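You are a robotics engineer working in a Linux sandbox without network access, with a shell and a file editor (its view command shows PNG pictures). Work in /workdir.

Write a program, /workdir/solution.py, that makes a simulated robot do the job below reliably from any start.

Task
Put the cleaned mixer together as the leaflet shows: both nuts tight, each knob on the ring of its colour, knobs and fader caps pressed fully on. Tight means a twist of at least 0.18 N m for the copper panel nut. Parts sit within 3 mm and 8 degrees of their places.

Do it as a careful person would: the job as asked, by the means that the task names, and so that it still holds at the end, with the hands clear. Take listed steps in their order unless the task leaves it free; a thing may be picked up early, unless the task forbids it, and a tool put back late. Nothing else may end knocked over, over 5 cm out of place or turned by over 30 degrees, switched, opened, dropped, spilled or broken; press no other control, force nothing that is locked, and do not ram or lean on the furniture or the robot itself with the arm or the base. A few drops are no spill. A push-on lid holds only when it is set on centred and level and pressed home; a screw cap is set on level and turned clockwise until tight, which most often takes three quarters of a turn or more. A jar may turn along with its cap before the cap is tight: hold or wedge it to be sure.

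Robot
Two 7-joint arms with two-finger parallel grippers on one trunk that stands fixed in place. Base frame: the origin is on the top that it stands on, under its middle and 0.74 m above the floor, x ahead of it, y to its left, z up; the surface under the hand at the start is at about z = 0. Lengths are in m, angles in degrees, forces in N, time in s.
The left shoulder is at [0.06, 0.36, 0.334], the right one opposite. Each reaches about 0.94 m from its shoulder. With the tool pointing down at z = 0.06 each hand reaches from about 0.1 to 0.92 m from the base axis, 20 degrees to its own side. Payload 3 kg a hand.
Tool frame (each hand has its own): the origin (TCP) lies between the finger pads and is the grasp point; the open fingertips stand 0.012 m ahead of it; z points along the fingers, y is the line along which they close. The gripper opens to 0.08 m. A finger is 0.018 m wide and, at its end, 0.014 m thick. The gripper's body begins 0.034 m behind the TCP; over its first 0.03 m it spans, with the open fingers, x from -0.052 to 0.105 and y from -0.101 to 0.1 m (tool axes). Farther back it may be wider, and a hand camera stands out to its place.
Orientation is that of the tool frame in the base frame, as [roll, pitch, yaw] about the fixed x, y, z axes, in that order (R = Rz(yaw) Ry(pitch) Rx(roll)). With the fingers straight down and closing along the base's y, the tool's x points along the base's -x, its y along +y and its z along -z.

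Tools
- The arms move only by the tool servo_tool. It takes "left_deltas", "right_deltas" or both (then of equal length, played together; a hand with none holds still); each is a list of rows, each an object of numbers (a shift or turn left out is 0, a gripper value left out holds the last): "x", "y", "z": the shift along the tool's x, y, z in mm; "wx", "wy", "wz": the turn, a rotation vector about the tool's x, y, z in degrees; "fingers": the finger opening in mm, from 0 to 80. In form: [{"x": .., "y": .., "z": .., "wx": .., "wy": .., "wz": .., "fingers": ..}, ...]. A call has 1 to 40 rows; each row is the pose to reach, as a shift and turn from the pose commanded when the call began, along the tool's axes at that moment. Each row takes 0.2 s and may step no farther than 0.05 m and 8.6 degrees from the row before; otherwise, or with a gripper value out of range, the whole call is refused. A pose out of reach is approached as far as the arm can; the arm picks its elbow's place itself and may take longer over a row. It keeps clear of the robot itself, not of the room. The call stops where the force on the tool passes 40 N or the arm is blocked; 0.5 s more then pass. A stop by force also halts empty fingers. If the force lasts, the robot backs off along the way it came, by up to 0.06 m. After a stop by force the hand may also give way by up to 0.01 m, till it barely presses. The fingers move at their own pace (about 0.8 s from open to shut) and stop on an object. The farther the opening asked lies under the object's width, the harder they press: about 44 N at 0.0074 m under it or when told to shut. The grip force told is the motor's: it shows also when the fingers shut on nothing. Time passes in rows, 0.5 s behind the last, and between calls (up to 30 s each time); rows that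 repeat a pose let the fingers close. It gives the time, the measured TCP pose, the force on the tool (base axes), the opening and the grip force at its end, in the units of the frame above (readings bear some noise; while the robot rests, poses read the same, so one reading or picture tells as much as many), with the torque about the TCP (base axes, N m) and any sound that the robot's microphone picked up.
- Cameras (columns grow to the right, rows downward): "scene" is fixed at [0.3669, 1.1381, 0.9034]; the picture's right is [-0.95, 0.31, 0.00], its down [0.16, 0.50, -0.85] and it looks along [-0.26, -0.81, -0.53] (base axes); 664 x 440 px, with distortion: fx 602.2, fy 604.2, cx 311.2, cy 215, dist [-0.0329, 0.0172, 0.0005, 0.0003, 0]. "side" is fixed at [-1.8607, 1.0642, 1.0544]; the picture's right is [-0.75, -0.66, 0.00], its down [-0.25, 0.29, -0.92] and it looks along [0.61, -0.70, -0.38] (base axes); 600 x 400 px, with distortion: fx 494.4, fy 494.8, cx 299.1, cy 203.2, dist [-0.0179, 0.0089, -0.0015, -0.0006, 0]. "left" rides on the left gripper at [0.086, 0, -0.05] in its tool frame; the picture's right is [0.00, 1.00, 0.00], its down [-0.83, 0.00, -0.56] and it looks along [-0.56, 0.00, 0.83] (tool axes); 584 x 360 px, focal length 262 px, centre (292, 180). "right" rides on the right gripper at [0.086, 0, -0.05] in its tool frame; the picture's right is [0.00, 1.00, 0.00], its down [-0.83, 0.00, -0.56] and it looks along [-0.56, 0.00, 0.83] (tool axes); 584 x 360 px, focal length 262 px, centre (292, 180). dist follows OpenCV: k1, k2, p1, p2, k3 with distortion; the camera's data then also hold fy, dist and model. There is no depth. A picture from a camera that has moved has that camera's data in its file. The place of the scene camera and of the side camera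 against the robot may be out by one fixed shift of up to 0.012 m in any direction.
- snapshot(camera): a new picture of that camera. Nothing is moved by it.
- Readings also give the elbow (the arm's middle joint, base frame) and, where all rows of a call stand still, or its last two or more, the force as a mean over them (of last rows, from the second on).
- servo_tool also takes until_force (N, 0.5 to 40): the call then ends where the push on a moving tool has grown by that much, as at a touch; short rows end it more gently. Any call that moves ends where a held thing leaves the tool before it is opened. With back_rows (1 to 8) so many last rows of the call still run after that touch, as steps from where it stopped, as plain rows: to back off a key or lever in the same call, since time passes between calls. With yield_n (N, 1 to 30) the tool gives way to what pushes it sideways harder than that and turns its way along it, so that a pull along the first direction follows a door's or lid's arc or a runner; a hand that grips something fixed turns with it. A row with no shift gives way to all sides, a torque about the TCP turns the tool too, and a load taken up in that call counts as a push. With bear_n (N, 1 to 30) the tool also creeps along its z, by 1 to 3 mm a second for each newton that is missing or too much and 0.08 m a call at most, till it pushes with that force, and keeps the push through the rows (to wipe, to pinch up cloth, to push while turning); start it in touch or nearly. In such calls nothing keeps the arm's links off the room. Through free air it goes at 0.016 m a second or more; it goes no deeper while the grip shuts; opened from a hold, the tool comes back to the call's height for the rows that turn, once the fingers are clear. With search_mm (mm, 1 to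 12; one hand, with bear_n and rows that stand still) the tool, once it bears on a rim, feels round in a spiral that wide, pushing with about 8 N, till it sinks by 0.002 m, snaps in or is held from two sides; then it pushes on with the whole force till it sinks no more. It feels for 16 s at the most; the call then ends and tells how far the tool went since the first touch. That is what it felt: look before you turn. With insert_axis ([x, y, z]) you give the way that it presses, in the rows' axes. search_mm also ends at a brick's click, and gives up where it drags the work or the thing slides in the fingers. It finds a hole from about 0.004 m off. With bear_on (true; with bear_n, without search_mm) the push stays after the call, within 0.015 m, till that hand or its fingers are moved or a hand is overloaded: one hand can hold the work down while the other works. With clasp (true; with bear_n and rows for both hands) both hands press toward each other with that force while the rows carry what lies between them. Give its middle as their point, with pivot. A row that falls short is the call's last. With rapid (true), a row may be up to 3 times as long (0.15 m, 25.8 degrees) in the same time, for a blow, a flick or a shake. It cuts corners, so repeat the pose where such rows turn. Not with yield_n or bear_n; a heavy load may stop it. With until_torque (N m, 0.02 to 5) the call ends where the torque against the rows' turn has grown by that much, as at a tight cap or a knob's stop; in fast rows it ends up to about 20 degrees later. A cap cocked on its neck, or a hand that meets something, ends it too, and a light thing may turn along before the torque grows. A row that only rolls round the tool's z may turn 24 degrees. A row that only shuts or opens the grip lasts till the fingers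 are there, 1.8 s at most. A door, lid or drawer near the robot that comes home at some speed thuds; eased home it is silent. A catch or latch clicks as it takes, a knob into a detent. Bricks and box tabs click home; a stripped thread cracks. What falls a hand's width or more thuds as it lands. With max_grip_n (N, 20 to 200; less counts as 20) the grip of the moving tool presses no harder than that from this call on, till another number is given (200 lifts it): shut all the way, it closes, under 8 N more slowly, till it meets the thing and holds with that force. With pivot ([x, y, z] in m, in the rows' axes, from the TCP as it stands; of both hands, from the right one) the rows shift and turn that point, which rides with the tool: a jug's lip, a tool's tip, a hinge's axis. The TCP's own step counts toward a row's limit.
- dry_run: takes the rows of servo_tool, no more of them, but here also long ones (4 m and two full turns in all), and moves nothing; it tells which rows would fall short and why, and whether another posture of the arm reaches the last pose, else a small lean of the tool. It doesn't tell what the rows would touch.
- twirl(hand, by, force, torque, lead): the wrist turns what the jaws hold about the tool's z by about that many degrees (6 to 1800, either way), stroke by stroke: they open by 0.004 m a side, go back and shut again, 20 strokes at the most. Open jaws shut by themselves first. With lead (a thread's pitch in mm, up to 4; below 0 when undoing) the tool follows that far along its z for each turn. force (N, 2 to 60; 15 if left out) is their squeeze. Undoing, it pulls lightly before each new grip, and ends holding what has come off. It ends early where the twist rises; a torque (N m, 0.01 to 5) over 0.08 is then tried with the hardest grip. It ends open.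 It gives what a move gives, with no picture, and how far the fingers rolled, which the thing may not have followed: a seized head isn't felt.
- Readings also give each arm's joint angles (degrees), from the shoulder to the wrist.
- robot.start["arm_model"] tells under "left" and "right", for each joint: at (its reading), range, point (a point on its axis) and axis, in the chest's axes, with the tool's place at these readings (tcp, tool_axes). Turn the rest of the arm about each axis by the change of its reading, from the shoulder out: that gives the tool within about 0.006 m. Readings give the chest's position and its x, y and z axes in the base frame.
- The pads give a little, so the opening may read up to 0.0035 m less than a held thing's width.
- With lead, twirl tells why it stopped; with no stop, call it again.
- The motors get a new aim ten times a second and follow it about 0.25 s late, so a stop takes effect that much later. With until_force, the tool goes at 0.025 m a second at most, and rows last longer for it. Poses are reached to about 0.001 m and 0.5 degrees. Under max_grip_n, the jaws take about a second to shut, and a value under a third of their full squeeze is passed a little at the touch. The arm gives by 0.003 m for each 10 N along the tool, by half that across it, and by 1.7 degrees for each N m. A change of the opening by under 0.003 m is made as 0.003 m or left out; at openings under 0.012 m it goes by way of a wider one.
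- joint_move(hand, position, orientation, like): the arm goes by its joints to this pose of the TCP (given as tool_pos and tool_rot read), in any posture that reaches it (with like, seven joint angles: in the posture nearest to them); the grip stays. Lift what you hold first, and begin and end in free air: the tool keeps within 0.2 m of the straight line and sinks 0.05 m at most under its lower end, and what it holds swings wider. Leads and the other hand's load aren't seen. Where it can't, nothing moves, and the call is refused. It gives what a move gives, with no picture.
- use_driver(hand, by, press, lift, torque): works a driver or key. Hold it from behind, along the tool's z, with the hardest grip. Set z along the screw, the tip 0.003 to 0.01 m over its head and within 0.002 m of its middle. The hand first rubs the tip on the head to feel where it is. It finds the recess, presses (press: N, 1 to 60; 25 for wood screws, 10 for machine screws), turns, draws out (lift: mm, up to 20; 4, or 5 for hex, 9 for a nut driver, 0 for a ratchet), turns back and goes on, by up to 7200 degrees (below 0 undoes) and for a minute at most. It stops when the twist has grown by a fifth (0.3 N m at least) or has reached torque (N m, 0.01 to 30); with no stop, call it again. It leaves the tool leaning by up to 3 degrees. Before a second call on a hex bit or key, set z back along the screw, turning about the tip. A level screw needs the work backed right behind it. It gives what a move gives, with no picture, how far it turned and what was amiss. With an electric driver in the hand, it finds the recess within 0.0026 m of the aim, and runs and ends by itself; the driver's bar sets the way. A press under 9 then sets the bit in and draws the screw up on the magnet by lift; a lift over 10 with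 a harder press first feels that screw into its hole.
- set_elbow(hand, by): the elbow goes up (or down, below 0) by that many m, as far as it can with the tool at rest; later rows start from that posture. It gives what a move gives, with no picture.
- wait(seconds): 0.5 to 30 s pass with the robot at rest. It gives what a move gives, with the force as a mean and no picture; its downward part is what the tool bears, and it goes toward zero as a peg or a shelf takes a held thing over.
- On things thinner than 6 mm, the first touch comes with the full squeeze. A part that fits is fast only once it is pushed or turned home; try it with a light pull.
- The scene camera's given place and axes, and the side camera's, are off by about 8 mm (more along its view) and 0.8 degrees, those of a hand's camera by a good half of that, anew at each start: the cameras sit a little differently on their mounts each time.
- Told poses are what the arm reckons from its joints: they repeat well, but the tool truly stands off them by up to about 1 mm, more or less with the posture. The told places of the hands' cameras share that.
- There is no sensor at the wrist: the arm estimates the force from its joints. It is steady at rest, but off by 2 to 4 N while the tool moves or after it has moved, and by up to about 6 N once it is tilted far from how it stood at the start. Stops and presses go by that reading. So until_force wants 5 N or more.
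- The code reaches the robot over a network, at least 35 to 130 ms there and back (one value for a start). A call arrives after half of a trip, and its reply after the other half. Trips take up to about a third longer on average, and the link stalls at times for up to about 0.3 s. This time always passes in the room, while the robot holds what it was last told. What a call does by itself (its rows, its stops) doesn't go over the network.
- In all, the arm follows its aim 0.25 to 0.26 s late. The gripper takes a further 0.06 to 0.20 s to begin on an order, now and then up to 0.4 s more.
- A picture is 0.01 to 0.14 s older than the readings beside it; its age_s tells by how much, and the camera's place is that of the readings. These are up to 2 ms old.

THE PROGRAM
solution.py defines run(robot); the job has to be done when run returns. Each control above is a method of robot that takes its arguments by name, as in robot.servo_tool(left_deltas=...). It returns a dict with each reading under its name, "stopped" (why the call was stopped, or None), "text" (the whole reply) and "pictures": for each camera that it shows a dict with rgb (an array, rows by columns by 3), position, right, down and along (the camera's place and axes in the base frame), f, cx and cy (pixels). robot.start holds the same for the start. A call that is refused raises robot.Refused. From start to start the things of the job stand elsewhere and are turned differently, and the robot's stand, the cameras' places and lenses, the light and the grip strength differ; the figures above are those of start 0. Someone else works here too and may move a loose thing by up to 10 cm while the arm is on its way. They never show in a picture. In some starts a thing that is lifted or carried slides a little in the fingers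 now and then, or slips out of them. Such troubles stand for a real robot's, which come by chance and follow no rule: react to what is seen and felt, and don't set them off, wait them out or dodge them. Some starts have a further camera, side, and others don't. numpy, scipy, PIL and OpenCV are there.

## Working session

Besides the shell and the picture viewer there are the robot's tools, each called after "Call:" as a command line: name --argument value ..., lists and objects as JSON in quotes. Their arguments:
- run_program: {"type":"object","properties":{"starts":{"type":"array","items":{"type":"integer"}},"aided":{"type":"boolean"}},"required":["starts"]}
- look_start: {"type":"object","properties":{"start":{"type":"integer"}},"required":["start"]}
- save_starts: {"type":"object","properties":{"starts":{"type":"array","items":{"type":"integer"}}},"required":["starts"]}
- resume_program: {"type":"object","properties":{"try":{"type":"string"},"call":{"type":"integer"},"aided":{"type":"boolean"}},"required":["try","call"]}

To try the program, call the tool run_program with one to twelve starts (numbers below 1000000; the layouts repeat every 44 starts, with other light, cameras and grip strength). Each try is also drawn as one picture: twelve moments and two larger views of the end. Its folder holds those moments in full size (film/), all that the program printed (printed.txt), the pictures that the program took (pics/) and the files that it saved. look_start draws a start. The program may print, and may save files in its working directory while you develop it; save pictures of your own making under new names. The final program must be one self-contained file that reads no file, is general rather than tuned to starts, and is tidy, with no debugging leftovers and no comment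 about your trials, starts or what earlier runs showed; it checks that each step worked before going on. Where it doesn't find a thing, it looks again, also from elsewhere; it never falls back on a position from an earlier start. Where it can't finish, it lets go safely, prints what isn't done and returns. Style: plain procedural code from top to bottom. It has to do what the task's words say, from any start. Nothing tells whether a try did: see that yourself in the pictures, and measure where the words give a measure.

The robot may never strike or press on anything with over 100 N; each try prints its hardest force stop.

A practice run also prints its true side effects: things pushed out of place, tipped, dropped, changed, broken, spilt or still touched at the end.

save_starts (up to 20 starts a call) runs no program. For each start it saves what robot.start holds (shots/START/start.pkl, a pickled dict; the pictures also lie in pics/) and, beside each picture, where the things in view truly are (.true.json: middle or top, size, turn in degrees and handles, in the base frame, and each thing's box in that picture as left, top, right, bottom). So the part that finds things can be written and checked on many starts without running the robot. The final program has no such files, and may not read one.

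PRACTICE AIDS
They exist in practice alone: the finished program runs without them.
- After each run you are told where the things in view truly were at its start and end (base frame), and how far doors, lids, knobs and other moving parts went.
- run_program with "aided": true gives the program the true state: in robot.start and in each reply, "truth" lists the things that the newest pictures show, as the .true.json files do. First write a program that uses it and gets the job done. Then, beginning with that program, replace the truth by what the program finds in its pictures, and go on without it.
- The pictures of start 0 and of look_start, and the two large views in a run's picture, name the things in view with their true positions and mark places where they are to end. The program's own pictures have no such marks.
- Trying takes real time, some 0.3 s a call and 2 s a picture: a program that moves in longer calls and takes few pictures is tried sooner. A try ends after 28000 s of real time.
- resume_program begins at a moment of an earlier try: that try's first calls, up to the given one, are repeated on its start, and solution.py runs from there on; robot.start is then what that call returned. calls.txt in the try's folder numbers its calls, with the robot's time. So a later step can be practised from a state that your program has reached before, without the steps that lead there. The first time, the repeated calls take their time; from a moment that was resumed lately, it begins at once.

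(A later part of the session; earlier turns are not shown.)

View /tmp/a.png

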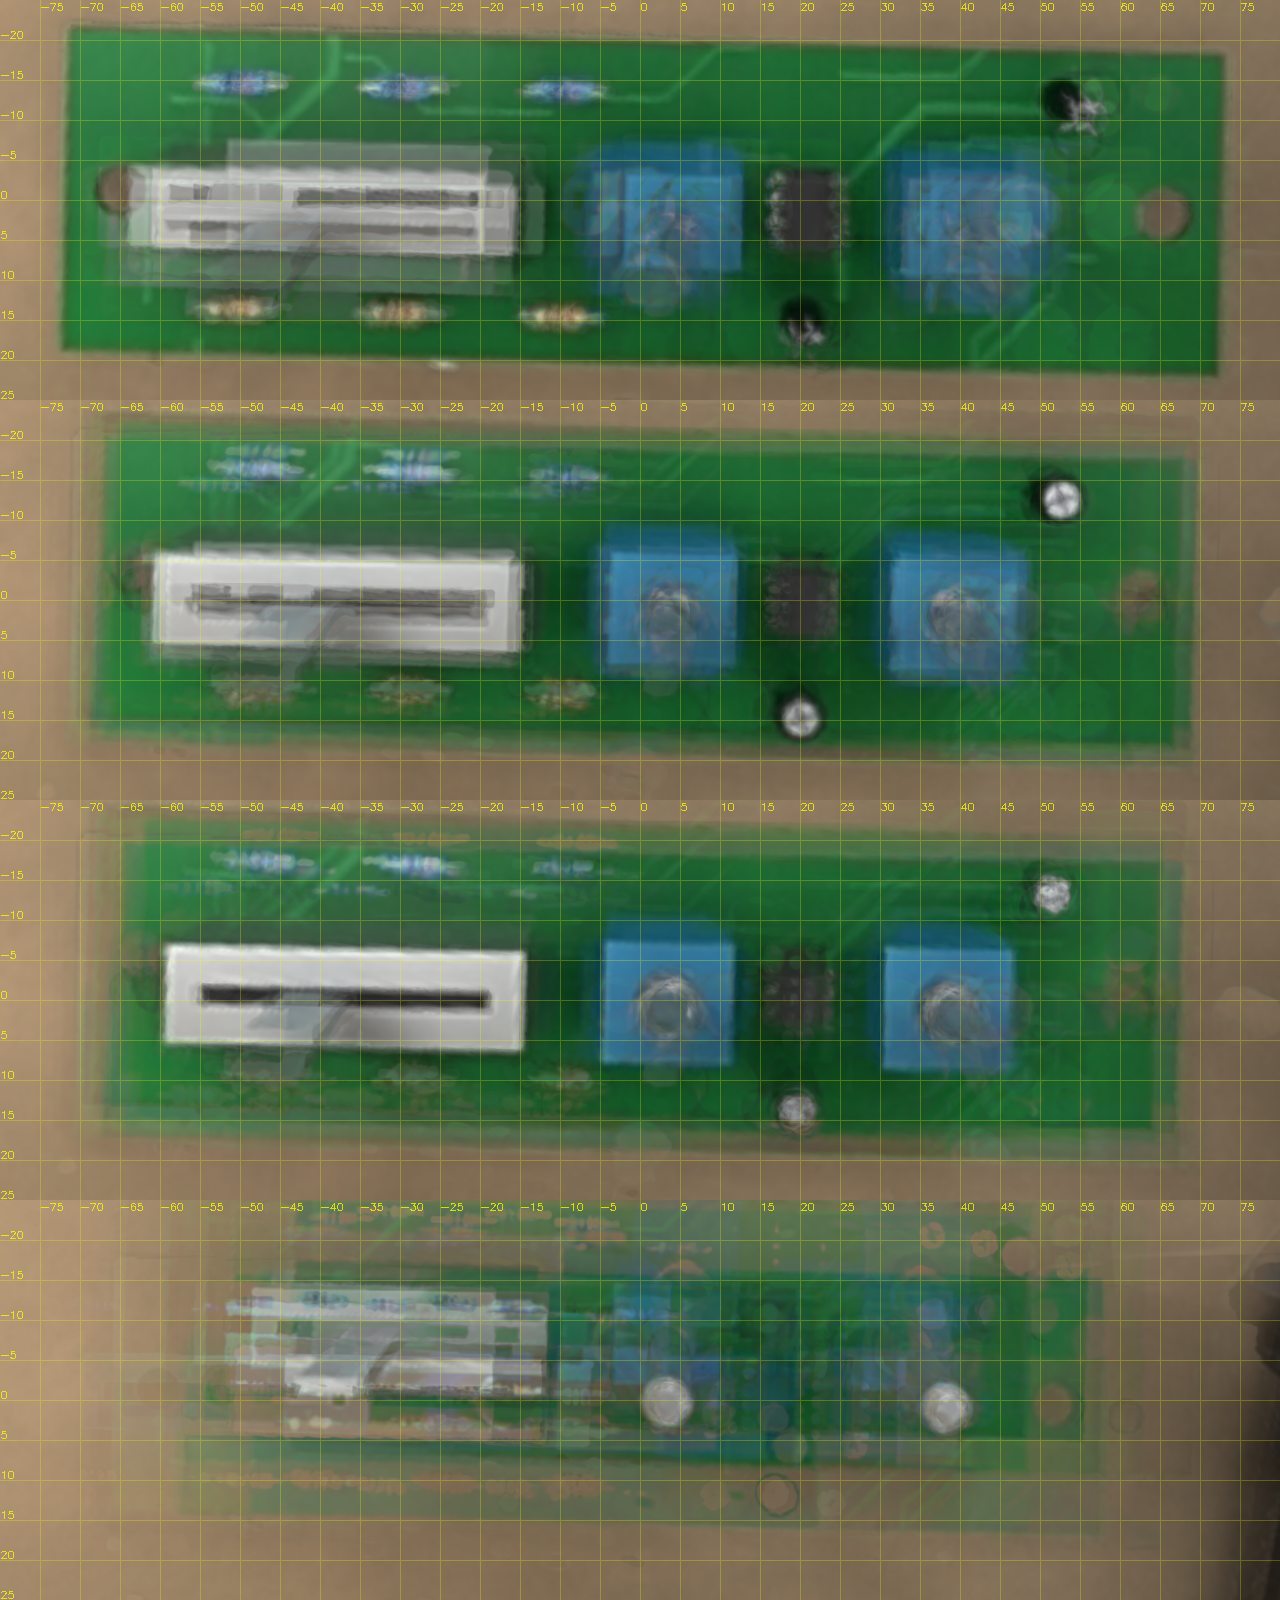

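```bash
cd /workdir; mkdir -p src; cat > src/10_geo.py <<'E'
import cv2
import numpy as np
from scipy.optimize import least_squares
from scipy.spatial.transform import Rotation

MM = 0.001
HANDS = ('left', 'right')
OTHER = {'left': 'right', 'right': 'left'}
SIDE = {'left': 1, 'right': -1}
UP = np.array([0.0, 0.0, 1.0])


# ------------------------------------------------------------------ poses

def pose(xyz=(0, 0, 0), rot=None):
    T = np.eye(4)
    T[:3, 3] = xyz
    if rot is not None:
        T[:3, :3] = rot
    return T


def turn(axes, degrees):
    return Rotation.from_euler(axes, degrees, degrees=True).as_matrix()


def spin(vector):
    return Rotation.from_rotvec(vector).as_matrix()


def nudge(six):
    return pose(six[:3], spin(six[3:6]))


def six_of(T):
    return np.r_[T[:3, 3], Rotation.from_matrix(T[:3, :3]).as_rotvec()]


def inv(T):
    return pose(-T[:3, :3].T @ T[:3, 3], T[:3, :3].T)


def apply(T, points):
    return np.asarray(points) @ T[:3, :3].T + T[:3, 3]


def raised(T, height):
    return pose((0, 0, height)) @ T


def norm(v):
    return np.linalg.norm(v, axis=-1)


def unit(v):
    return np.asarray(v) / np.maximum(norm(v), 1e-12)[..., None]


def wrap(degrees, period=360):
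    return (degrees + period / 2) % period - period / 2


def yaw_of(T):
    return np.degrees(np.arctan2(T[1, 0], T[0, 0]))


def tilt_of(T):
    return np.degrees(np.arccos(np.clip(T[2, 2], -1, 1)))


def gap(A, B):
    """Distance and angle (degrees) between two poses."""
    d = six_of(inv(A) @ B)
    return norm(d[:3]), np.degrees(norm(d[3:]))


def swing(a, b):
    """Rotation vector of the shortest turn from direction a to direction b."""
    axis = np.cross(a, b)
    return unit(axis) * np.arctan2(norm(axis), np.dot(a, b))


E
cat > src/20_motion.py <<'E'
# ------------------------------------------------------------------ arms

DOWN = np.diag([-1.0, 1.0, -1.0])
WRIST_RANGE = (-209, 119)
NOW = {}        # newest readings


def tool(hand):
    return pose(NOW[hand + '_tool_pos'], turn('xyz', NOW[hand + '_tool_rot']))


def opening(hand):
    return NOW[hand + '_gripper_width']


def downward(xyz, yaw, pitch=0):
    """Tool pose with the fingers down; a positive pitch raises the camera's side."""
    return pose(xyz, turn('z', yaw) @ turn('y', pitch) @ DOWN)


def from_shoulder(hand, xyz):
    return np.array([xyz[0] - 0.06, xyz[1] - 0.36 * SIDE[hand]])


def bearing(hand, xyz):
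    x, y = from_shoulder(hand, xyz)
    return np.degrees(np.arctan2(y, x))


def lean_and_roll(T):
    lean = swing(-UP, T[:3, 2])
    return lean, yaw_of(spin(-lean) @ T[:3, :3] @ DOWN)


def wrist_at(hand, T):
    """About where the last joint stands with the tool at T."""
    return wrap(SIDE[hand] * (lean_and_roll(T)[1] - bearing(hand, T[:3, 3])) + 45) - 45


def path(hand, goals, step):
    """Poses from the tool through the goals, rolling the way that the wrist's range allows."""
    poses, start, wrist = [], tool(hand), NOW[hand + '_joint angles'][6]
    for goal in goals:
        (lean0, roll0), (lean1, roll1) = lean_and_roll(start), lean_and_roll(goal)
        roll = wrap(roll1 - roll0)
        wrist += SIDE[hand] * (roll - bearing(hand, goal[:3, 3]) + bearing(hand, start[:3, 3]))
        if abs(roll) > 15 and not WRIST_RANGE[0] < wrist < WRIST_RANGE[1]:
            back = -360 * np.sign(wrist)
            wrist, roll = wrist + back, roll + SIDE[hand] * back
        shift = goal[:3, 3] - start[:3, 3]
        angle = np.hypot(roll, np.degrees(norm(lean1 - lean0)))
        count = int(np.ceil(max(norm(shift) / step, angle / min(7.5, 400 * step), 1)))
        for s in np.arange(1, count + 1) / count:
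            rot = spin(lean0 + s * (lean1 - lean0)) @ turn('z', roll0 + s * roll) @ DOWN
            poses.append(pose(start[:3, 3] + s * shift, rot))
        start = goal
    return poses


def rows_for(hand, poses, **extra):
    origin = inv(tool(hand))
    sixes = [six_of(origin @ T) for T in poses]
    return [dict(zip(('x', 'y', 'z', 'wx', 'wy', 'wz'), np.r_[d[:3] / MM, np.degrees(d[3:])].tolist()), **extra)
            for d in sixes]


def servo(robot, rows, **options):
    reply = robot.servo_tool(**{hand + '_deltas': r for hand, r in rows.items()}, **options)
    NOW.update(reply)
    trace(rows, options, reply)
    return reply


def move(robot, goals, step=0.04, fingers=None, **options):
    """Takes each hand through its goals; returns why it stopped short, or None."""
    paths = {hand: path(hand, g if isinstance(g, list) else [g], step) for hand, g in goals.items()}
    length = max(len(p) for p in paths.values()) + 1
    paths = {hand: p + p[-1:] * (length - len(p)) for hand, p in paths.items()}
    extra = {} if fingers is None else {'fingers': float(fingers / MM)}
    chunk = int(np.ceil(length / np.ceil(length / (22 if step > 0.01 else 40))))
    for first in range(0, length, chunk):
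        parts = {hand: p[first:first + chunk] for hand, p in paths.items()}
        reply = servo(robot, {hand: rows_for(hand, p, **extra) for hand, p in parts.items()}, **options)
        if reply['stopped']:
            return reply['stopped']
        if not options and any(np.greater(gap(tool(hand), p[-1]), (5 * MM, 1)).all() or
                               np.greater(gap(tool(hand), p[-1]), (9 * MM, 3)).any() for hand, p in parts.items()):
            return 'out of reach'
    return None


def park_pose(hand):
    return downward((0.36, 0.62 * SIDE[hand], 0.28), 20 * SIDE[hand])


E
cat > src/30_vision.py <<'E'
# ------------------------------------------------------------------ cameras

CAMERA = pose((0.086, 0, -0.05), np.array([[0, 1, 0], [-0.8264, 0, -0.5631], [-0.5631, 0, 0.8264]]).T)
MOUNT = {}      # per hand: where its camera really sits against its told pose
LIGHT = np.array([1, 1, 1]) / 3
GREEN = np.array([-1.0, 1, 0])
BLUE = np.array([-1.0, 0, 1])


def viewpoint(target, distance, yaw, pitch):
    """Tool pose from which the hand's camera looks at the target."""
    T = downward((0, 0, 0), yaw, pitch)
    return pose(np.asarray(target) - apply(T @ CAMERA, (0, 0, distance))) @ T


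def look(robot, hand):
    pic = robot.snapshot(camera=hand)['pictures'][hand]
    axes = Rotation.from_matrix(np.array([pic['right'], pic['down'], pic['along']]).T).as_matrix()
    view = {'hand': hand, 'rgb': cv2.GaussianBlur(np.asarray(pic['rgb'], np.float32), (0, 0), 0.6),
            'told': pose(pic['position'], axes), 'f': pic['f'], 'centre': np.array([pic['cx'], pic['cy']]) - 0.5,
            'tool': tool(hand), 'opening': opening(hand)}
    record(view, pic)
    return view


def eye(view):
    return view['told'] @ MOUNT[view['hand']]


def project(view, points, camera=None):
    q = apply(inv(eye(view) if camera is None else camera), points)
    return q[..., :2] / np.maximum(q[..., 2:], 1e-3) * view['f'] + view['centre']


def on_level(view, pixels, z):
    """Where the rays through the pixels meet the level z."""
    E, uv = eye(view), (np.asarray(pixels) - view['centre']) / view['f']
    rays = np.concatenate([uv, np.ones(uv.shape[:-1] + (1,))], -1) @ E[:3, :3].T
    return E[:3, 3] + rays * (z - E[2, 3]) / np.minimum(rays[..., 2:], -0.05)


def sample(image, pixels):
    uv = np.asarray(pixels, np.float32)
    grid = uv if uv.ndim == 3 else uv.reshape(1, -1, 2)
    out = cv2.remap(image, grid[..., 0], grid[..., 1], cv2.INTER_LINEAR, borderMode=cv2.BORDER_REPLICATE)
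    return out.reshape(uv.shape[:-1] + image.shape[2:])


def in_frame(view, pixels, margin=3):
    return ((pixels > margin) & (pixels < np.array(view['rgb'].shape[1::-1]) - 1 - margin)).all(-1)


def box(x, y, z):
    """A box from its three ranges in mm."""
    return np.array([x, y, z], float).T * MM


def screened(origin, points, boxes):
    """Which of the points cannot be seen from the origin for the boxes."""
    hidden = np.zeros(len(points), bool)
    rays = points - origin
    rays = np.where(np.abs(rays) < 1e-9, 1e-9, rays)
    for low, high in boxes:
        a, b = (low - origin) / rays, (high - origin) / rays
        enter, leave = np.minimum(a, b).max(1), np.maximum(a, b).min(1)
        hidden |= (enter < leave) & (leave > 0) & (enter < 1 - 0.5 * MM / norm(rays))
    return hidden


def finger_boxes(width, margin=0.0):
    w = width / MM / 2
    return [box((-x - margin, x + margin), sorted((s * (w + y0 - margin), s * (w + y1 + margin))), (z0, z1 + margin))
            for s in (-1, 1) for x, y0, y1, z0, z1 in ((9, 0, 14, -10, 12), (10.5, 3, 21, -22, -10), (11, 3, 27, -40, -22))]


def visible(view, points):
    T = inv(view['tool'])
    behind = screened(apply(T, eye(view)[:3, 3]), apply(T, points), finger_boxes(view['opening'], 1.5))
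    return in_frame(view, project(view, points)) & ~behind


# ------------------------------------------------------------------ fitting outlines to pictures
# An outline has one row per edge point: place (3), outward normal (3), the colour weights that are
# higher inside than outside (3), and how far a wall hangs below it (negative: skip it if the wall shows).

def rectangle(x, y, z, colour, wall=0.0, step=5):
    rows = []
    for k, normal in enumerate((-1, 1)):
        for t in np.linspace(y[0] + 2, y[1] - 2, max(2, int((y[1] - y[0]) / step))):
            rows.append([x[k], t, z, normal, 0, 0])
        for t in np.linspace(x[0] + 2, x[1] - 2, max(2, int((x[1] - x[0]) / step))):
            rows.append([t, y[k], z, 0, normal, 0])
    return np.array([np.r_[np.multiply(r[:3], MM), r[3:], colour, wall * MM] for r in rows])


def circle(x, y, z, radius, colour, count):
    angles = np.arange(count) * 2 * np.pi / count
    return np.array([np.r_[np.array([x + radius * c, y + radius * s, z]) * MM, c, s, 0, colour, 0]
                     for c, s in zip(np.cos(angles), np.sin(angles))])


def strongest_edge(profiles, offsets, reach):
    """Per profile, the offset (pixels) and height of its steepest fall."""
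    fall = profiles[:, :-4] - profiles[:, 4:]
    offsets = offsets[2:-2]
    k = np.argmax((fall * (1 - 0.4 * (offsets / reach) ** 2))[:, 1:-1], 1) + 1
    a, b, c = (fall[np.arange(len(k)), k + i] for i in (-1, 0, 1))
    return offsets[k] + 0.5 * np.clip(0.5 * (a - c) / np.minimum(a - 2 * b + c, -1e-6), -1, 1), b


def find_edges(view, model, T, reach):
    """Looks across the model's edges; gives their points, the pixels found, the normals there, and which were found."""
    edges, origin = model['edges'], apply(inv(T), eye(view)[:3, 3])
    points, normals = edges[:, :3].copy(), edges[:, 3:6]
    wall = np.where(((origin - points) * normals).sum(1) > 0, edges[:, 9], 0)
    points[:, 2] -= wall
    keep = (wall >= 0) & ~screened(origin, points + normals * 0.6 * MM, model['boxes']) & visible(view, apply(T, points))
    points, normals, colours = points[keep], normals[keep], edges[keep, 6:9]
    if not keep.any():
        return points, np.zeros((0, 2)), np.zeros((0, 2)), np.zeros(0, bool)
    at = project(view, apply(T, points))
    along = unit(project(view, apply(T, points + np.cross(normals, UP) * 0.1 * MM)) - at)
    across = along[:, ::-1] * (1, -1)
    across *= np.sign(((project(view, apply(T, points + normals * 0.1 * MM)) - at) * across).sum(1))[:, None]
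    offsets = np.arange(-reach - 1.5, reach + 1.6, 0.5)
    profiles = (sample(view['rgb'], at[:, None] + across[:, None] * offsets[:, None]) * colours[:, None]).sum(2)
    offset, height = strongest_edge(profiles, offsets, reach)
    return points, at + across * offset[:, None], across, height > 7


def misses(view, hits, T, camera=None):
    points, pixels, across, _ = hits
    return ((project(view, apply(T, points), camera) - pixels) * across).sum(1)


def fit(views, model, T, slack, reaches=(8, 5, 3, 2), finder=find_edges):
    """Moves pose T, held back by the slack (mm and degrees, own axes), until the model's edges lie on
    those in the views. Gives the pose and the share of the visible edge points that agree."""
    prior, stiffness = inv(T), 0.5 / np.r_[np.multiply(slack[:3], MM), np.radians(slack[3:])]
    for reach in reaches:
        hits = [finder(view, model, T, reach) for view in views]
        found = np.concatenate([h[3] for h in hits])
        if found.sum() < 8:
            return T, 0.0
        for _ in range(3):
            r, *moved = [np.concatenate([misses(view, h, T @ nudge(d)) for view, h in zip(views, hits)])
                         for d in np.vstack([np.zeros(6), np.eye(6) * 1e-6])]
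            J = (np.array(moved) - r).T / 1e-6
            weight = found / (1 + (r / max(0.4, reach / 3 - 0.3)) ** 2)
            H = J.T @ (J * weight[:, None]) + np.diag(stiffness ** 2)
            T = T @ nudge(-np.linalg.solve(H, J.T @ (weight * r) + stiffness ** 2 * six_of(prior @ T)))
    return T, np.mean(found & (np.abs(r) < 1.0))


def match(view, model, z, count=1):
    """Rough poses, with their scores, where the model's picture from above fits the level z."""
    cell = 2.5 * MM
    middle = on_level(view, view['centre'], z)
    xs, ys = (middle[i] + np.arange(-150, 151) * cell for i in (0, 1))
    ground = np.stack(np.broadcast_arrays(xs[None], ys[:, None], z), -1)
    pixels = project(view, ground)
    image = model['channels'](sample(cv2.GaussianBlur(view['rgb'], (0, 0), 1), pixels)).astype(np.float32)
    image[~in_frame(view, pixels)] = 0
    half = int(model['radius'] / cell)
    grid = np.stack(np.meshgrid(*[np.arange(-half, half + 1) * cell / MM] * 2), -1)
    best, best_yaw = np.full((301 - 2 * half,) * 2, -1.0), np.zeros((301 - 2 * half,) * 2)
    for yaw in range(-180, 180, 4):
        local = grid @ turn('z', yaw)[:2, :2]
        pattern = model['pattern'](local[..., 0], local[..., 1]).astype(np.float32)
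        score = cv2.matchTemplate(image, pattern, cv2.TM_CCORR) / np.maximum(pattern, 0).sum()
        best_yaw[score > best] = yaw
        best = np.maximum(best, score)
    results = []
    for _ in range(count):
        row, col = np.unravel_index(np.argmax(best), best.shape)
        T = pose((xs[col + half], ys[row + half], z), turn('z', best_yaw[row, col]))
        results.append((T, best[row, col]))
        local = apply(inv(T), ground[half:-half, half:-half])
        best[(np.abs(local[..., :2]) < model['size']).all(-1)] = -1
    return results


E
cat > src/40_models.py <<'E'
# ------------------------------------------------------------------ the large parts
# Their frames: x towards the mixer's rear, z up. Dimensions in mm.

CHANNELS = (-55, 0, 55)
BLUE_X, WHITE_X, LEVER_X, PIN_X = 38, 3, -40, 65
STUDS = ((66, -91), (66, 91))
BOARD_Z = 12 * MM
RAIL_Z, RIM_Z = 18 * MM, 40 * MM            # above the case's foot
PCB, PLATE = 1.6 * MM, 2 * MM               # thicknesses


def ramp(value, low, high):
    return np.clip((value - low) / (high - low), 0, 1)


def tint(rgb, weights):
    return rgb @ weights / (rgb.sum(-1) + 30)


def panel_channels(rgb):
    grey = rgb.mean(-1).astype(np.float32)
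    return np.dstack([ramp(tint(rgb, BLUE), 0.15, 0.3), ramp(grey / (cv2.blur(grey, (9, 9)) + 5), 0.85, 0.6)])


def panel_pattern(x, y):
    y = np.abs(np.abs(y) - np.where(np.abs(y) > 27, 55, 0))
    r = np.hypot(x - BLUE_X, y)
    return np.dstack([1.0 * ((r > 5) & (r < 12)) - 0.5 * ((r > 15) & (r < 20)),
                      1.0 * ((np.abs(x - LEVER_X) < 20) & (y < 2.5) | (np.hypot(x - WHITE_X, y) < 4))])


def case_channels(rgb):
    grey = rgb.mean(-1).astype(np.float32)
    return np.dstack([ramp(grey / (cv2.blur(grey, (21, 21)) + 5), 1.1, 1.6) * ramp(tint(rgb, BLUE), -0.1, -0.05),
                      ramp(tint(rgb, BLUE), -0.08, -0.03) * ramp(grey, 130, 90) * ramp(tint(rgb, BLUE), 0.25, 0.15)])


def case_pattern(x, y):
    x, y = np.abs(x), np.abs(y)
    return np.dstack([1.0 * ((np.abs(x - PIN_X) < 6) & (y < 78)) - 0.3 * ((x < 50) & (y < 90)),
                      0.1 * ((x < 50) & (y < 90))])


def card_channels(rgb):
    green, blue = ramp(tint(rgb, GREEN), 0.03, 0.12), ramp(tint(rgb, np.array([0, -1, 1])), 0.0, 0.06)
    return np.dstack([green, green * blue])


def card_pattern(x, y):
    inside, near = (np.abs(x) < 71) & (np.abs(y) < 19), (np.abs(x) < 80) & (np.abs(y) < 28)
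    fader = (np.abs(x + 37) < 26) & (np.abs(y) < 10)
    return np.dstack([1.0 * (inside & ~fader) - 0.4 * (near & ~inside),
                      0.5 * inside * ((np.abs(x - 20) < 30) * 1.0 - (x < -18))])


PANEL = {    # origin: the middle of its upper face
    'edges': np.vstack([circle(BLUE_X, y, 0, 12.5, BLUE, 24) for y in CHANNELS] +
                       [circle(WHITE_X, y, 0, 4.8, -LIGHT, 10) for y in CHANNELS] +
                       [rectangle((-60.7, -19.3), (y - 2.75, y + 2.75), 0, -LIGHT, step=6) for y in CHANNELS] +
                       [circle(x, y, 0, 3.5, -LIGHT, 8) for x, y in STUDS]),
    'boxes': [box((-46, 26), (y - 6, y + 6), (19, 30)) for y in (-92.5, 92.5)] +
             [box((x - 5, x + 5), (y - 5, y + 5), (0, 20)) for x in (-40, 20) for y in (-92.5, 92.5)],
    'channels': panel_channels, 'pattern': panel_pattern, 'radius': 0.095, 'size': (0.085, 0.105)}

CASE = {     # origin: midway between the upper faces of its rails
    'edges': np.vstack([rectangle((x - 7, x + 7), (-80, 80), 0, LIGHT, wall=-1) for x in (-PIN_X, PIN_X)]),
    'boxes': [box((-85, -82), (-105, 105), (-18, 22)), box((82, 85), (-105, 105), (-18, 22)),
              box((-85, 85), (-105, -102), (-18, 22)), box((-85, 85), (102, 105), (-18, 22)),
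              box((56, 85), (-105, -83), (-18, 22)), box((56, 85), (83, 105), (-18, 22))] +
             [box((x - 4, x + 4), (y - 4, y + 4), (0, 9)) for x in (-PIN_X, PIN_X) for y in CHANNELS],
    'channels': case_channels, 'pattern': case_pattern, 'radius': 0.11, 'size': (0.085, 0.105)}

CARD = {     # origin: the middle of the circuit board's upper face
    'edges': np.vstack([rectangle((-72, 72), (-20, 20), 0, GREEN, wall=1.6, step=3)] +
                       [rectangle((x - 8, x + 8), (-7.5, 7.5), 12, np.array([0, -1.0, 1]), wall=-1) for x in (WHITE_X, BLUE_X)]),
    'boxes': [box((-60, -15), (-6, 6), (0, 12)), box((-45, -35), (-2, 2), (0, 37)),
              box((16, 23), (-17, -10), (0, 10)), box((48, 56), (10, 17), (0, 10))] +
             [box((x - 8, x + 8), (-7.5, 7.5), (0, 12)) for x in (WHITE_X, BLUE_X)] +
             [box((x - 4, x + 4), (-4, 4), (0, 37)) for x in (WHITE_X, BLUE_X)],
    'channels': card_channels, 'pattern': card_pattern, 'radius': 0.085, 'size': (0.09, 0.025)}

LYING = (20, 20, 0.5, 0.1, 0.1, 10)         # slack of a thing that lies flat at a known height
FREE = (20, 20, 10, 5, 5, 10)


def calibrate(views, panel):
    """Finds how the camera sits on its hand from several views of the panel; gives the panel's pose."""
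    hand, seen = views[0]['hand'], []
    for view in views:
        rough, score = match(view, PANEL, panel[2, 3])[0]
        T, share = fit([view], PANEL, rough, FREE, (6, 4, 3, 2, 2))
        if score > 0.4 and share > 0.6:
            seen.append((view, find_edges(view, PANEL, T, 2)))
    if len(seen) < 4:
        return None

    def errors(p):
        mount, T = nudge(p[:6]), panel @ nudge(p[6:])
        return np.concatenate([misses(view, hits, T, view['told'] @ mount)[hits[3]] for view, hits in seen] +
                              [p[:3] / 0.01, p[3:6] / 0.004, p[9:11] / 0.002])

    start = least_squares(errors, np.zeros(12), x_scale=0.01).x
    best = least_squares(errors, start, loss='soft_l1', f_scale=0.3, x_scale=0.01)
    note('calibration', hand, len(seen), best.x[:3] / MM, np.degrees(best.x[3:6]), np.median(np.abs(best.fun)))
    if np.median(np.abs(best.fun)) > 0.5:
        return None
    MOUNT[hand] = nudge(best.x[:6])
    return panel @ nudge(best.x[6:])


E
cat > dev/dbg.py <<'E'
import pickle, time
np.set_printoptions(precision=2, suppress=True, linewidth=200)
LOG = []
TAG = ['']
def note(*a):
    print('[%6.1f]' % NOW.get('clock', 0), *a)
def trace(rows, options, reply):
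    if reply['stopped'] or options:
        h = list(rows)[0]
        note('  servo', list(rows), len(rows[h]), options, 'stopped:', reply['stopped'], 'pos', np.array(reply[h + '_tool_pos']) * 1000, 'F', reply[h + '_ft_force'], 'M', reply[h + '_moment'], 'w', reply[h + '_gripper_width'], reply[h + '_gripper_force'])
    extra = [l for l in reply['text'].split('\n') if l.split(':')[0] not in KNOWN and 'joints allow' not in l]
    if extra: note('   text:', ' | '.join(extra)[:600])
KNOWN = {'clock', 'chest position', 'chest axes', 'truth'} | {h + k for h in ('left', 'right') for k in ('_tool_pos', '_tool_rot', '_ft_force', '_moment', '_gripper_width', '_gripper_force', '_joint angles', '_elbow')}
def record(view, pic):
    d = {k: v for k, v in view.items() if k != 'rgb'}
    d.update(raw=np.asarray(pic['rgb']), tag=TAG[0], clock=NOW.get('clock'), mount=MOUNT.get(view['hand']), truth=NOW.get('truth'), q=NOW[view['hand'] + '_joint angles'])
    view['id'] = d['id'] = len(LOG)
    LOG.append(d)
def dump(**extra):
    pickle.dump(dict(views=LOG, mount=dict(MOUNT), **extra), open('log.pkl', 'wb'))
def show(T):
    return '(%.1f %.1f %.1f | yaw %.1f tilt %.1f)' % (*(T[:3, 3] * 1000), yaw_of(T), tilt_of(T))
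def load(run):
    D = pickle.load(open(run + '/log.pkl', 'rb'))
    MOUNT.update(D['mount'])
    for v in D['views']:
        v['rgb'] = cv2.GaussianBlur(v['raw'].astype(np.float32), (0, 0), 0.6)
    return D
E
cat > dev/lib.py <<'E'
import glob
for _f in sorted(glob.glob('/workdir/src/*.py')) + ['/workdir/dev/dbg.py']:
    exec(compile(open(_f).read(), _f, 'exec'))
def save(f, im): cv2.imwrite(f, np.ascontiguousarray(np.clip(im, 0, 255).astype(np.uint8)[..., ::-1]))
def tile(ims, cols):
    H = max(i.shape[0] for i in ims); W = max(i.shape[1] for i in ims)
    M = np.zeros(((len(ims) + cols - 1) // cols * H, cols * W, 3), np.uint8)
    for k, i in enumerate(ims): M[k // cols * H:k // cols * H + i.shape[0], k % cols * W:k % cols * W + i.shape[1]] = np.clip(i, 0, 255)
    return M
def overlay(view, model, T, sc=2, finder=None):
    im = cv2.resize(np.clip(view['rgb'], 0, 255).astype(np.uint8), None, fx=sc, fy=sc, interpolation=cv2.INTER_CUBIC)
    hits = (finder or find_edges)(view, model, T, 2)
    if len(hits[0]):
        r = misses(view, hits, T)
        for p, ok, e in zip(project(view, apply(T, hits[0])), hits[3], r):
            cv2.circle(im, tuple(np.round((p + 0.5) * sc - 0.5).astype(int).tolist()), 1, (255, 255, 0) if ok and abs(e) < 1 else (255, 0, 255), -1)
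    return im
def old_views(run, tag, hand):
    out = []
    for l in pickle.load(open(run + '/log.pkl', 'rb')):
        if l['tag'] == tag and l['h'] == hand:
            pic = l['pic']
            axes = Rotation.from_matrix(np.array([pic['right'], pic['down'], pic['along']]).T).as_matrix()
            out.append({'hand': hand, 'rgb': cv2.GaussianBlur(np.asarray(pic['rgb'], np.float32), (0, 0), 0.6), 'told': pose(pic['position'], axes), 'f': pic['f'], 'centre': np.array([pic['cx'], pic['cy']]) - 0.5, 'tool': pose(l['pos'], turn('xyz', l['rot'])), 'opening': l['w']})
    return out
E
cat > dev/a5.py <<'E'
exec(open('dev/lib.py').read())
MOUNT.update(left=np.eye(4),right=np.eye(4))
V=old_views('runs/004_start0','panel','left')
t=time.time()
for v in V[:11]:
    (T,s),(T2,s2)=match(v,PANEL,0.026,2); F,sh=fit([v],PANEL,T,FREE,(6,4,3,2,2)); print(show(T),s,s2,show(F),sh)
print(time.time()-t)
P=calibrate([V[i] for i in (0,1,3,5,8)],T); print(show(P))
P=calibrate(V,T); print(show(P))
C=old_views('runs/004_start0','case','left')
for v in C:
    (T,s),(T2,s2)=match(v,CASE,0.03,2); F,sh=fit([v],CASE,T,LYING); F2,sh2=fit([v],CASE,F,FREE,(2,2)); print(show(T),'%.2f %.2f'%(s,s2),show(F),'%.2f'%sh,show(F2),'%.2f'%sh2)
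F,sh=fit(C,CASE,F,FREE); print(show(F),sh)
MOUNT['right']=nudge(np.load('dev/cal_right0.npy'))
K=old_views('runs/004_start0','card','right')
for v in K:
    for T,s in match(v,CARD,0.0136,2):
        F2,sh=fit([v],CARD,T,FREE); print(show(T),'%.2f'%s,show(F2),'%.2f'%sh)
K0=fit(K,CARD,pose((0.371,-0.255,0.0136),turn('z',100)),FREE)[0]
save('/tmp/a.png',tile([overlay(V[2],PANEL,P,1.5),overlay(C[2],CASE,F,1.5),overlay(K[2],CARD,K0,1.5),overlay(K[3],CARD,K0,1.5)],2))
E
python3 dev/a5.py
```

```text
(413.0 215.1 26.0 | yaw 0.0 tilt 0.0) 0.9116972088813782 0.35039663314819336 (413.0 216.1 21.5 | yaw 0.1 tilt 0.4) 1.0
(413.4 214.5 26.0 | yaw 0.0 tilt 0.0) 0.9221329092979431 0.38711732625961304 (415.3 216.0 24.1 | yaw -0.2 tilt 0.5) 0.9939759036144579
(416.8 211.0 26.0 | yaw 0.0 tilt 0.0) 0.9342694282531738 0.41813674569129944 (417.7 211.3 23.0 | yaw -0.1 tilt 0.5) 1.0
(415.1 207.0 26.0 | yaw 0.0 tilt 0.0) 0.9137623310089111 0.37889209389686584 (416.4 206.6 22.4 | yaw -0.0 tilt 0.5) 1.0
(417.8 206.2 26.0 | yaw 0.0 tilt 0.0) 0.9287512302398682 0.39059045910835266 (416.4 205.1 24.8 | yaw -0.3 tilt 0.4) 1.0
(411.4 204.3 26.0 | yaw 0.0 tilt 0.0) 0.8162801265716553 0.36647915840148926 (411.7 202.8 23.1 | yaw -0.1 tilt 0.4) 1.0
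(417.7 210.2 26.0 | yaw 0.0 tilt 0.0) 0.9018635153770447 0.3557404577732086 (416.9 211.0 21.6 | yaw 0.1 tilt 0.5) 1.0
(412.3 215.4 26.0 | yaw 0.0 tilt 0.0) 0.932738721370697 0.39894968271255493 (414.4 216.5 22.6 | yaw -0.0 tilt 0.5) 1.0
(409.7 216.6 26.0 | yaw 0.0 tilt 0.0) 0.9294756054878235 0.42161503434181213 (409.2 217.3 23.3 | yaw -0.1 tilt 0.4) 1.0
(406.1 213.9 26.0 | yaw 0.0 tilt 0.0) 0.9352063536643982 0.3936941623687744 (405.5 214.9 22.3 | yaw 0.0 tilt 0.5) 1.0
(412.4 215.2 26.0 | yaw 0.0 tilt 0.0) 0.9151071310043335 0.3869488537311554 (414.3 215.5 22.5 | yaw 0.0 tilt 0.3) 1.0
4.375969648361206
[   0.0] calibration left 5 [-7.43 -2.07 -5.04] [0.09 0.4  0.08] 0.15135916513751851
(410.5 210.1 26.8 | yaw 0.0 tilt 0.0)
[   0.0] calibration left 11 [-7.64 -1.93 -4.92] [0.15 0.47 0.02] 0.1564370737103663
(410.5 210.2 26.6 | yaw 0.1 tilt 0.0)
(415.4 -48.0 30.0 | yaw -180.0 tilt 0.0) 0.94 0.45 (415.6 -49.8 29.8 | yaw -179.9 tilt 0.0) 1.00 (415.6 -49.8 29.8 | yaw -179.9 tilt 0.2) 1.00
(415.0 -50.8 30.0 | yaw -180.0 tilt 0.0) 0.92 0.43 (415.1 -49.9 30.4 | yaw -180.0 tilt 0.1) 1.00 (415.2 -49.8 30.1 | yaw 180.0 tilt 0.4) 1.00
(414.0 -49.9 30.0 | yaw -180.0 tilt 0.0) 0.93 0.47 (415.5 -49.9 30.0 | yaw -179.9 tilt 0.1) 1.00 (415.6 -49.6 28.1 | yaw -180.0 tilt 1.6) 0.98
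(413.9 -49.6 30.0 | yaw -180.0 tilt 0.0) 0.94 0.42 (415.4 -50.0 29.8 | yaw -179.9 tilt 0.0) 1.00 (415.3 -50.1 29.8 | yaw -179.9 tilt 0.1) 1.00
(413.9 -51.2 30.0 | yaw -180.0 tilt 0.0) 0.91 0.45 (415.3 -50.2 29.6 | yaw -180.0 tilt 0.0) 0.98 (415.3 -50.0 29.6 | yaw -180.0 tilt 0.1) 0.98
(415.6 -48.5 30.0 | yaw -180.0 tilt 0.0) 0.95 0.47 (415.2 -50.0 29.8 | yaw -179.9 tilt 0.0) 1.00 (415.2 -50.0 29.8 | yaw -179.9 tilt 0.1) 1.00
(414.2 -47.8 30.0 | yaw -180.0 tilt 0.0) 0.96 0.50 (415.6 -49.7 29.9 | yaw -179.9 tilt 0.0) 1.00 (415.6 -49.7 29.9 | yaw -179.9 tilt 0.2) 1.00
(416.0 -48.4 30.0 | yaw -180.0 tilt 0.0) 0.80 0.40 (415.5 -49.5 30.0 | yaw -179.8 tilt 0.1) 0.97 (415.5 -49.5 29.8 | yaw -179.8 tilt 0.3) 1.00
(415.7 -50.3 30.0 | yaw -180.0 tilt 0.0) 0.91 0.44 (415.6 -49.7 30.1 | yaw -179.9 tilt 0.1) 1.00 (415.5 -49.7 29.5 | yaw -179.9 tilt 0.6) 1.00
(414.4 -50.0 30.0 | yaw -180.0 tilt 0.0) 0.93 0.42 (415.6 -49.9 29.9 | yaw -179.9 tilt 0.1) 1.00 (415.5 -50.0 29.9 | yaw -179.9 tilt 0.3) 1.00
(415.3 -50.3 30.0 | yaw -180.0 tilt 0.0) 0.94 0.42 (415.4 -49.8 30.6 | yaw -179.9 tilt 0.1) 1.00 (415.3 -49.7 30.2 | yaw -179.9 tilt 0.4) 1.00
(415.4 -49.8 29.9 | yaw -179.9 tilt 0.3) 0.9987623762376238
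(313.1 -434.0 13.6 | yaw 20.0 tilt 0.0) 0.65 (312.9 -434.9 15.6 | yaw 20.7 tilt 1.1) 1.00
(373.1 -254.0 13.6 | yaw 100.0 tilt 0.0) 0.45 (371.2 -254.2 14.9 | yaw 98.7 tilt 0.5) 0.99
(476.0 -344.0 13.6 | yaw 80.0 tilt 0.0) 0.70 (478.0 -343.3 13.3 | yaw 80.1 tilt 1.5) 1.00
(371.0 -254.0 13.6 | yaw 100.0 tilt 0.0) 0.69 (371.4 -254.8 14.1 | yaw 98.7 tilt 1.2) 1.00
(371.1 -254.0 13.6 | yaw 100.0 tilt 0.0) 0.70 (371.3 -254.4 14.3 | yaw 98.6 tilt 1.6) 1.00
(476.1 -341.5 13.6 | yaw 80.0 tilt 0.0) 0.68 (477.4 -342.7 14.0 | yaw 80.5 tilt 1.0) 1.00
(370.3 -253.5 13.6 | yaw 100.0 tilt 0.0) 0.63 (371.2 -254.8 14.8 | yaw 98.5 tilt 0.4) 1.00
(477.8 -336.0 13.6 | yaw 80.0 tilt 0.0) 0.49 (477.5 -343.0 13.9 | yaw 80.6 tilt 1.0) 1.00
(371.0 -253.2 13.6 | yaw 100.0 tilt 0.0) 0.65 (371.1 -254.2 14.0 | yaw 98.7 tilt 0.5) 1.00
(476.0 -338.2 13.6 | yaw 80.0 tilt 0.0) 0.44 (478.9 -336.6 12.9 | yaw 78.5 tilt 5.3) 0.88
(476.9 -344.7 13.6 | yaw 80.0 tilt 0.0) 0.68 (477.0 -342.6 15.1 | yaw 80.6 tilt 1.1) 1.00
(371.9 -254.7 13.6 | yaw 100.0 tilt 0.0) 0.59 (371.0 -254.3 14.5 | yaw 98.6 tilt 0.7) 1.00
(371.7 -256.4 13.6 | yaw 100.0 tilt 0.0) 0.70 (371.3 -254.2 14.5 | yaw 98.6 tilt 1.4) 1.00
(476.7 -341.4 13.6 | yaw 80.0 tilt 0.0) 0.42 (478.4 -342.5 13.6 | yaw 79.6 tilt 1.2) 1.00
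(477.4 -342.6 13.6 | yaw 80.0 tilt 0.0) 0.70 (478.8 -343.6 13.1 | yaw 80.2 tilt 0.8) 0.93
(372.4 -255.1 13.6 | yaw 100.0 tilt 0.0) 0.70 (371.6 -254.5 14.4 | yaw 98.7 tilt 1.5) 1.00
(372.7 -258.7 13.6 | yaw 100.0 tilt 0.0) 0.52 (371.4 -254.3 14.9 | yaw 98.7 tilt 0.6) 1.00
(480.2 -323.7 13.6 | yaw 80.0 tilt 0.0) 0.38 (492.2 -348.8 -8.0 | yaw 82.8 tilt 8.8) 0.90
(371.9 -256.5 13.6 | yaw 100.0 tilt 0.0) 0.72 (371.2 -254.6 14.1 | yaw 98.6 tilt 1.7) 1.00
(311.9 -436.5 13.6 | yaw 20.0 tilt 0.0) 0.68 (312.7 -435.7 14.2 | yaw 20.9 tilt 1.0) 1.00
```

View /tmp/a.png

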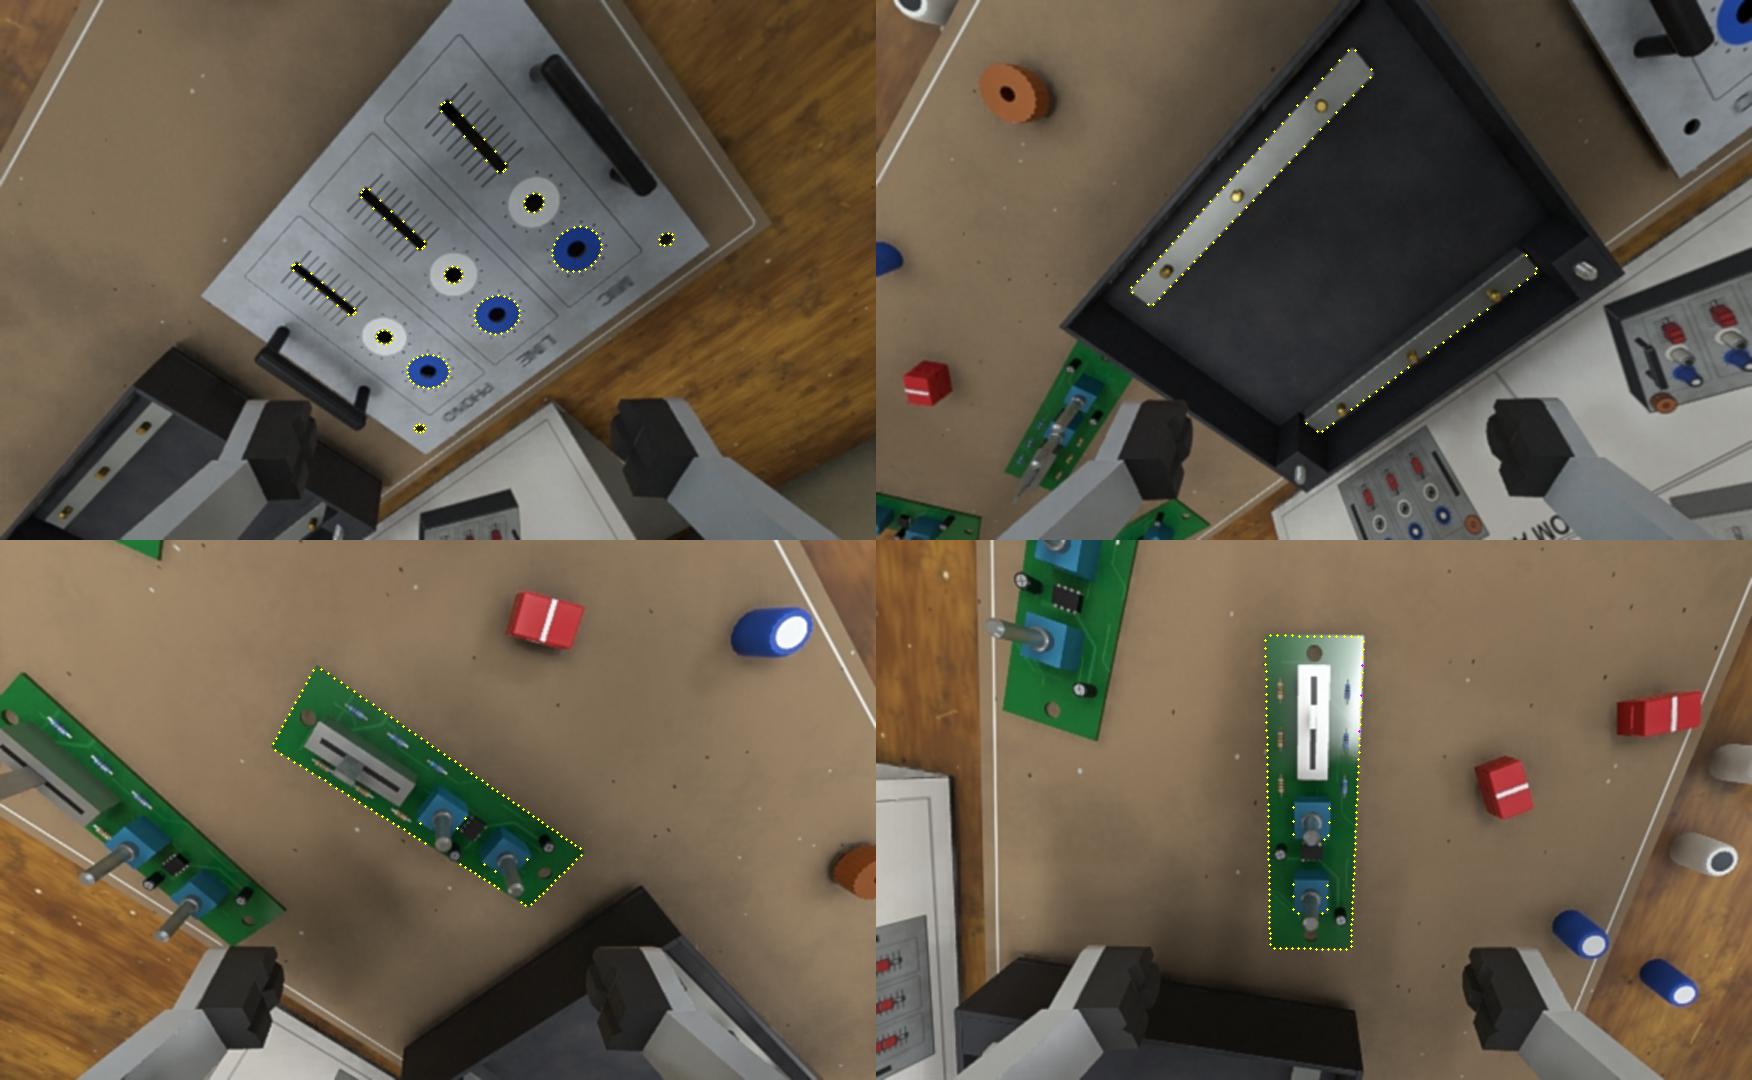

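```bash
cd /workdir; cat > dev/build.sh <<'E'
#!/bin/bash
# build.sh main.py : development build
cd /workdir; cat src/*.py dev/dbg.py "$@" > solution.py; python3 -c "import ast;ast.parse(open('solution.py').read())"
E
chmod +x dev/build.sh
cat > dev/p3.py <<'E'
def calib_views(robot, hand, panel):
    views = []
    b = bearing(hand, panel[:3, 3])
    for yaw, pitch in ((0, 34), (-60, 5), (-120, 25), (0, -8), (55, 20)):
        r = move(robot, {hand: viewpoint(panel[:3, 3], 0.21, b + SIDE[hand] * yaw, pitch)})
        if r: note('calib move', r)
        views.append(look(robot, hand))
    return views
def run(robot):
  try:
    NOW.update(robot.start)
    MOUNT.update(left=np.eye(4), right=np.eye(4))
    move(robot, {h: [pose((-0.08, 0, 0.03)) @ tool(h), park_pose(h) if h == 'right' else viewpoint((0.38, 0.2, 0), 0.36, 0, 34)] for h in HANDS})
    TAG[0] = 'find'
    v = look(robot, 'left')
    panel, s = match(v, PANEL, 0.0265)[0]
    note('panel', show(panel), s)
    TAG[0] = 'calib'
    note(show(calibrate(calib_views(robot, 'left', panel), panel)))
    TAG[0] = 'survey'
    for y in (0.2, -0.05):
        move(robot, {'left': viewpoint((0.27, y, 0), 0.27, -20, 30)}); look(robot, 'left')
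    move(robot, {'left': park_pose('left'), 'right': viewpoint((0.3, -0.3, 0), 0.3, 0, 34)}); look(robot, 'right')
    TAG[0] = 'calib'
    note(show(calibrate(calib_views(robot, 'right', panel), panel)))
    things = [t for t in TRUTH if t['name'] in ('copper panel nut', 'blue knob', 'white knob', 'fader cap')]
    pick = [t for t in things if t['tilt'] > 5]
    for n in ('copper panel nut', 'white knob'):
        pick += sorted([t for t in things if t['tilt'] <= 5 and t['name'] == n], key=lambda t: t['centre'][2])[:1]
    cur = 'right'
    for t in sorted(pick, key=lambda t: -t['centre'][1]):
        c = np.array(t['centre'])
        hand = 'right' if c[1] > -0.02 or c[1] < -0.34 else 'left'
        if hand != cur:
            move(robot, {cur: [downward((0.4, tool(cur)[1, 3] * 0.5, 0.25), 0), park_pose(cur)]}); cur = hand
            move(robot, {hand: downward((0.35, 0, 0.2), bearing(hand, (0.35, 0, 0)))})
        b = bearing(hand, c)
        TAG[0] = ('close', t)
        for yaw, pitch, d in ((0, 25, 0.14), (70, 0, 0.15)):
            T = viewpoint(c, d, b + SIDE[hand] * yaw, pitch)
            if pitch == 25:
                r = robot.dry_run(**{hand + '_deltas': rows_for(hand, [T])}); note(r)
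            r = move(robot, {hand: [raised(T, 0.03), T]})
            note(t['name'], c, hand, r, NOW[hand + '_joint angles'], wrist_at(hand, T))
            look(robot, hand)
  finally:
    dump(truth=TRUTH)
_run = run
def run(robot):
    global TRUTH
    TRUTH = robot.start['truth']
    _run(robot)
E
dev/build.sh dev/p3.py
```

```text
(no output)
```

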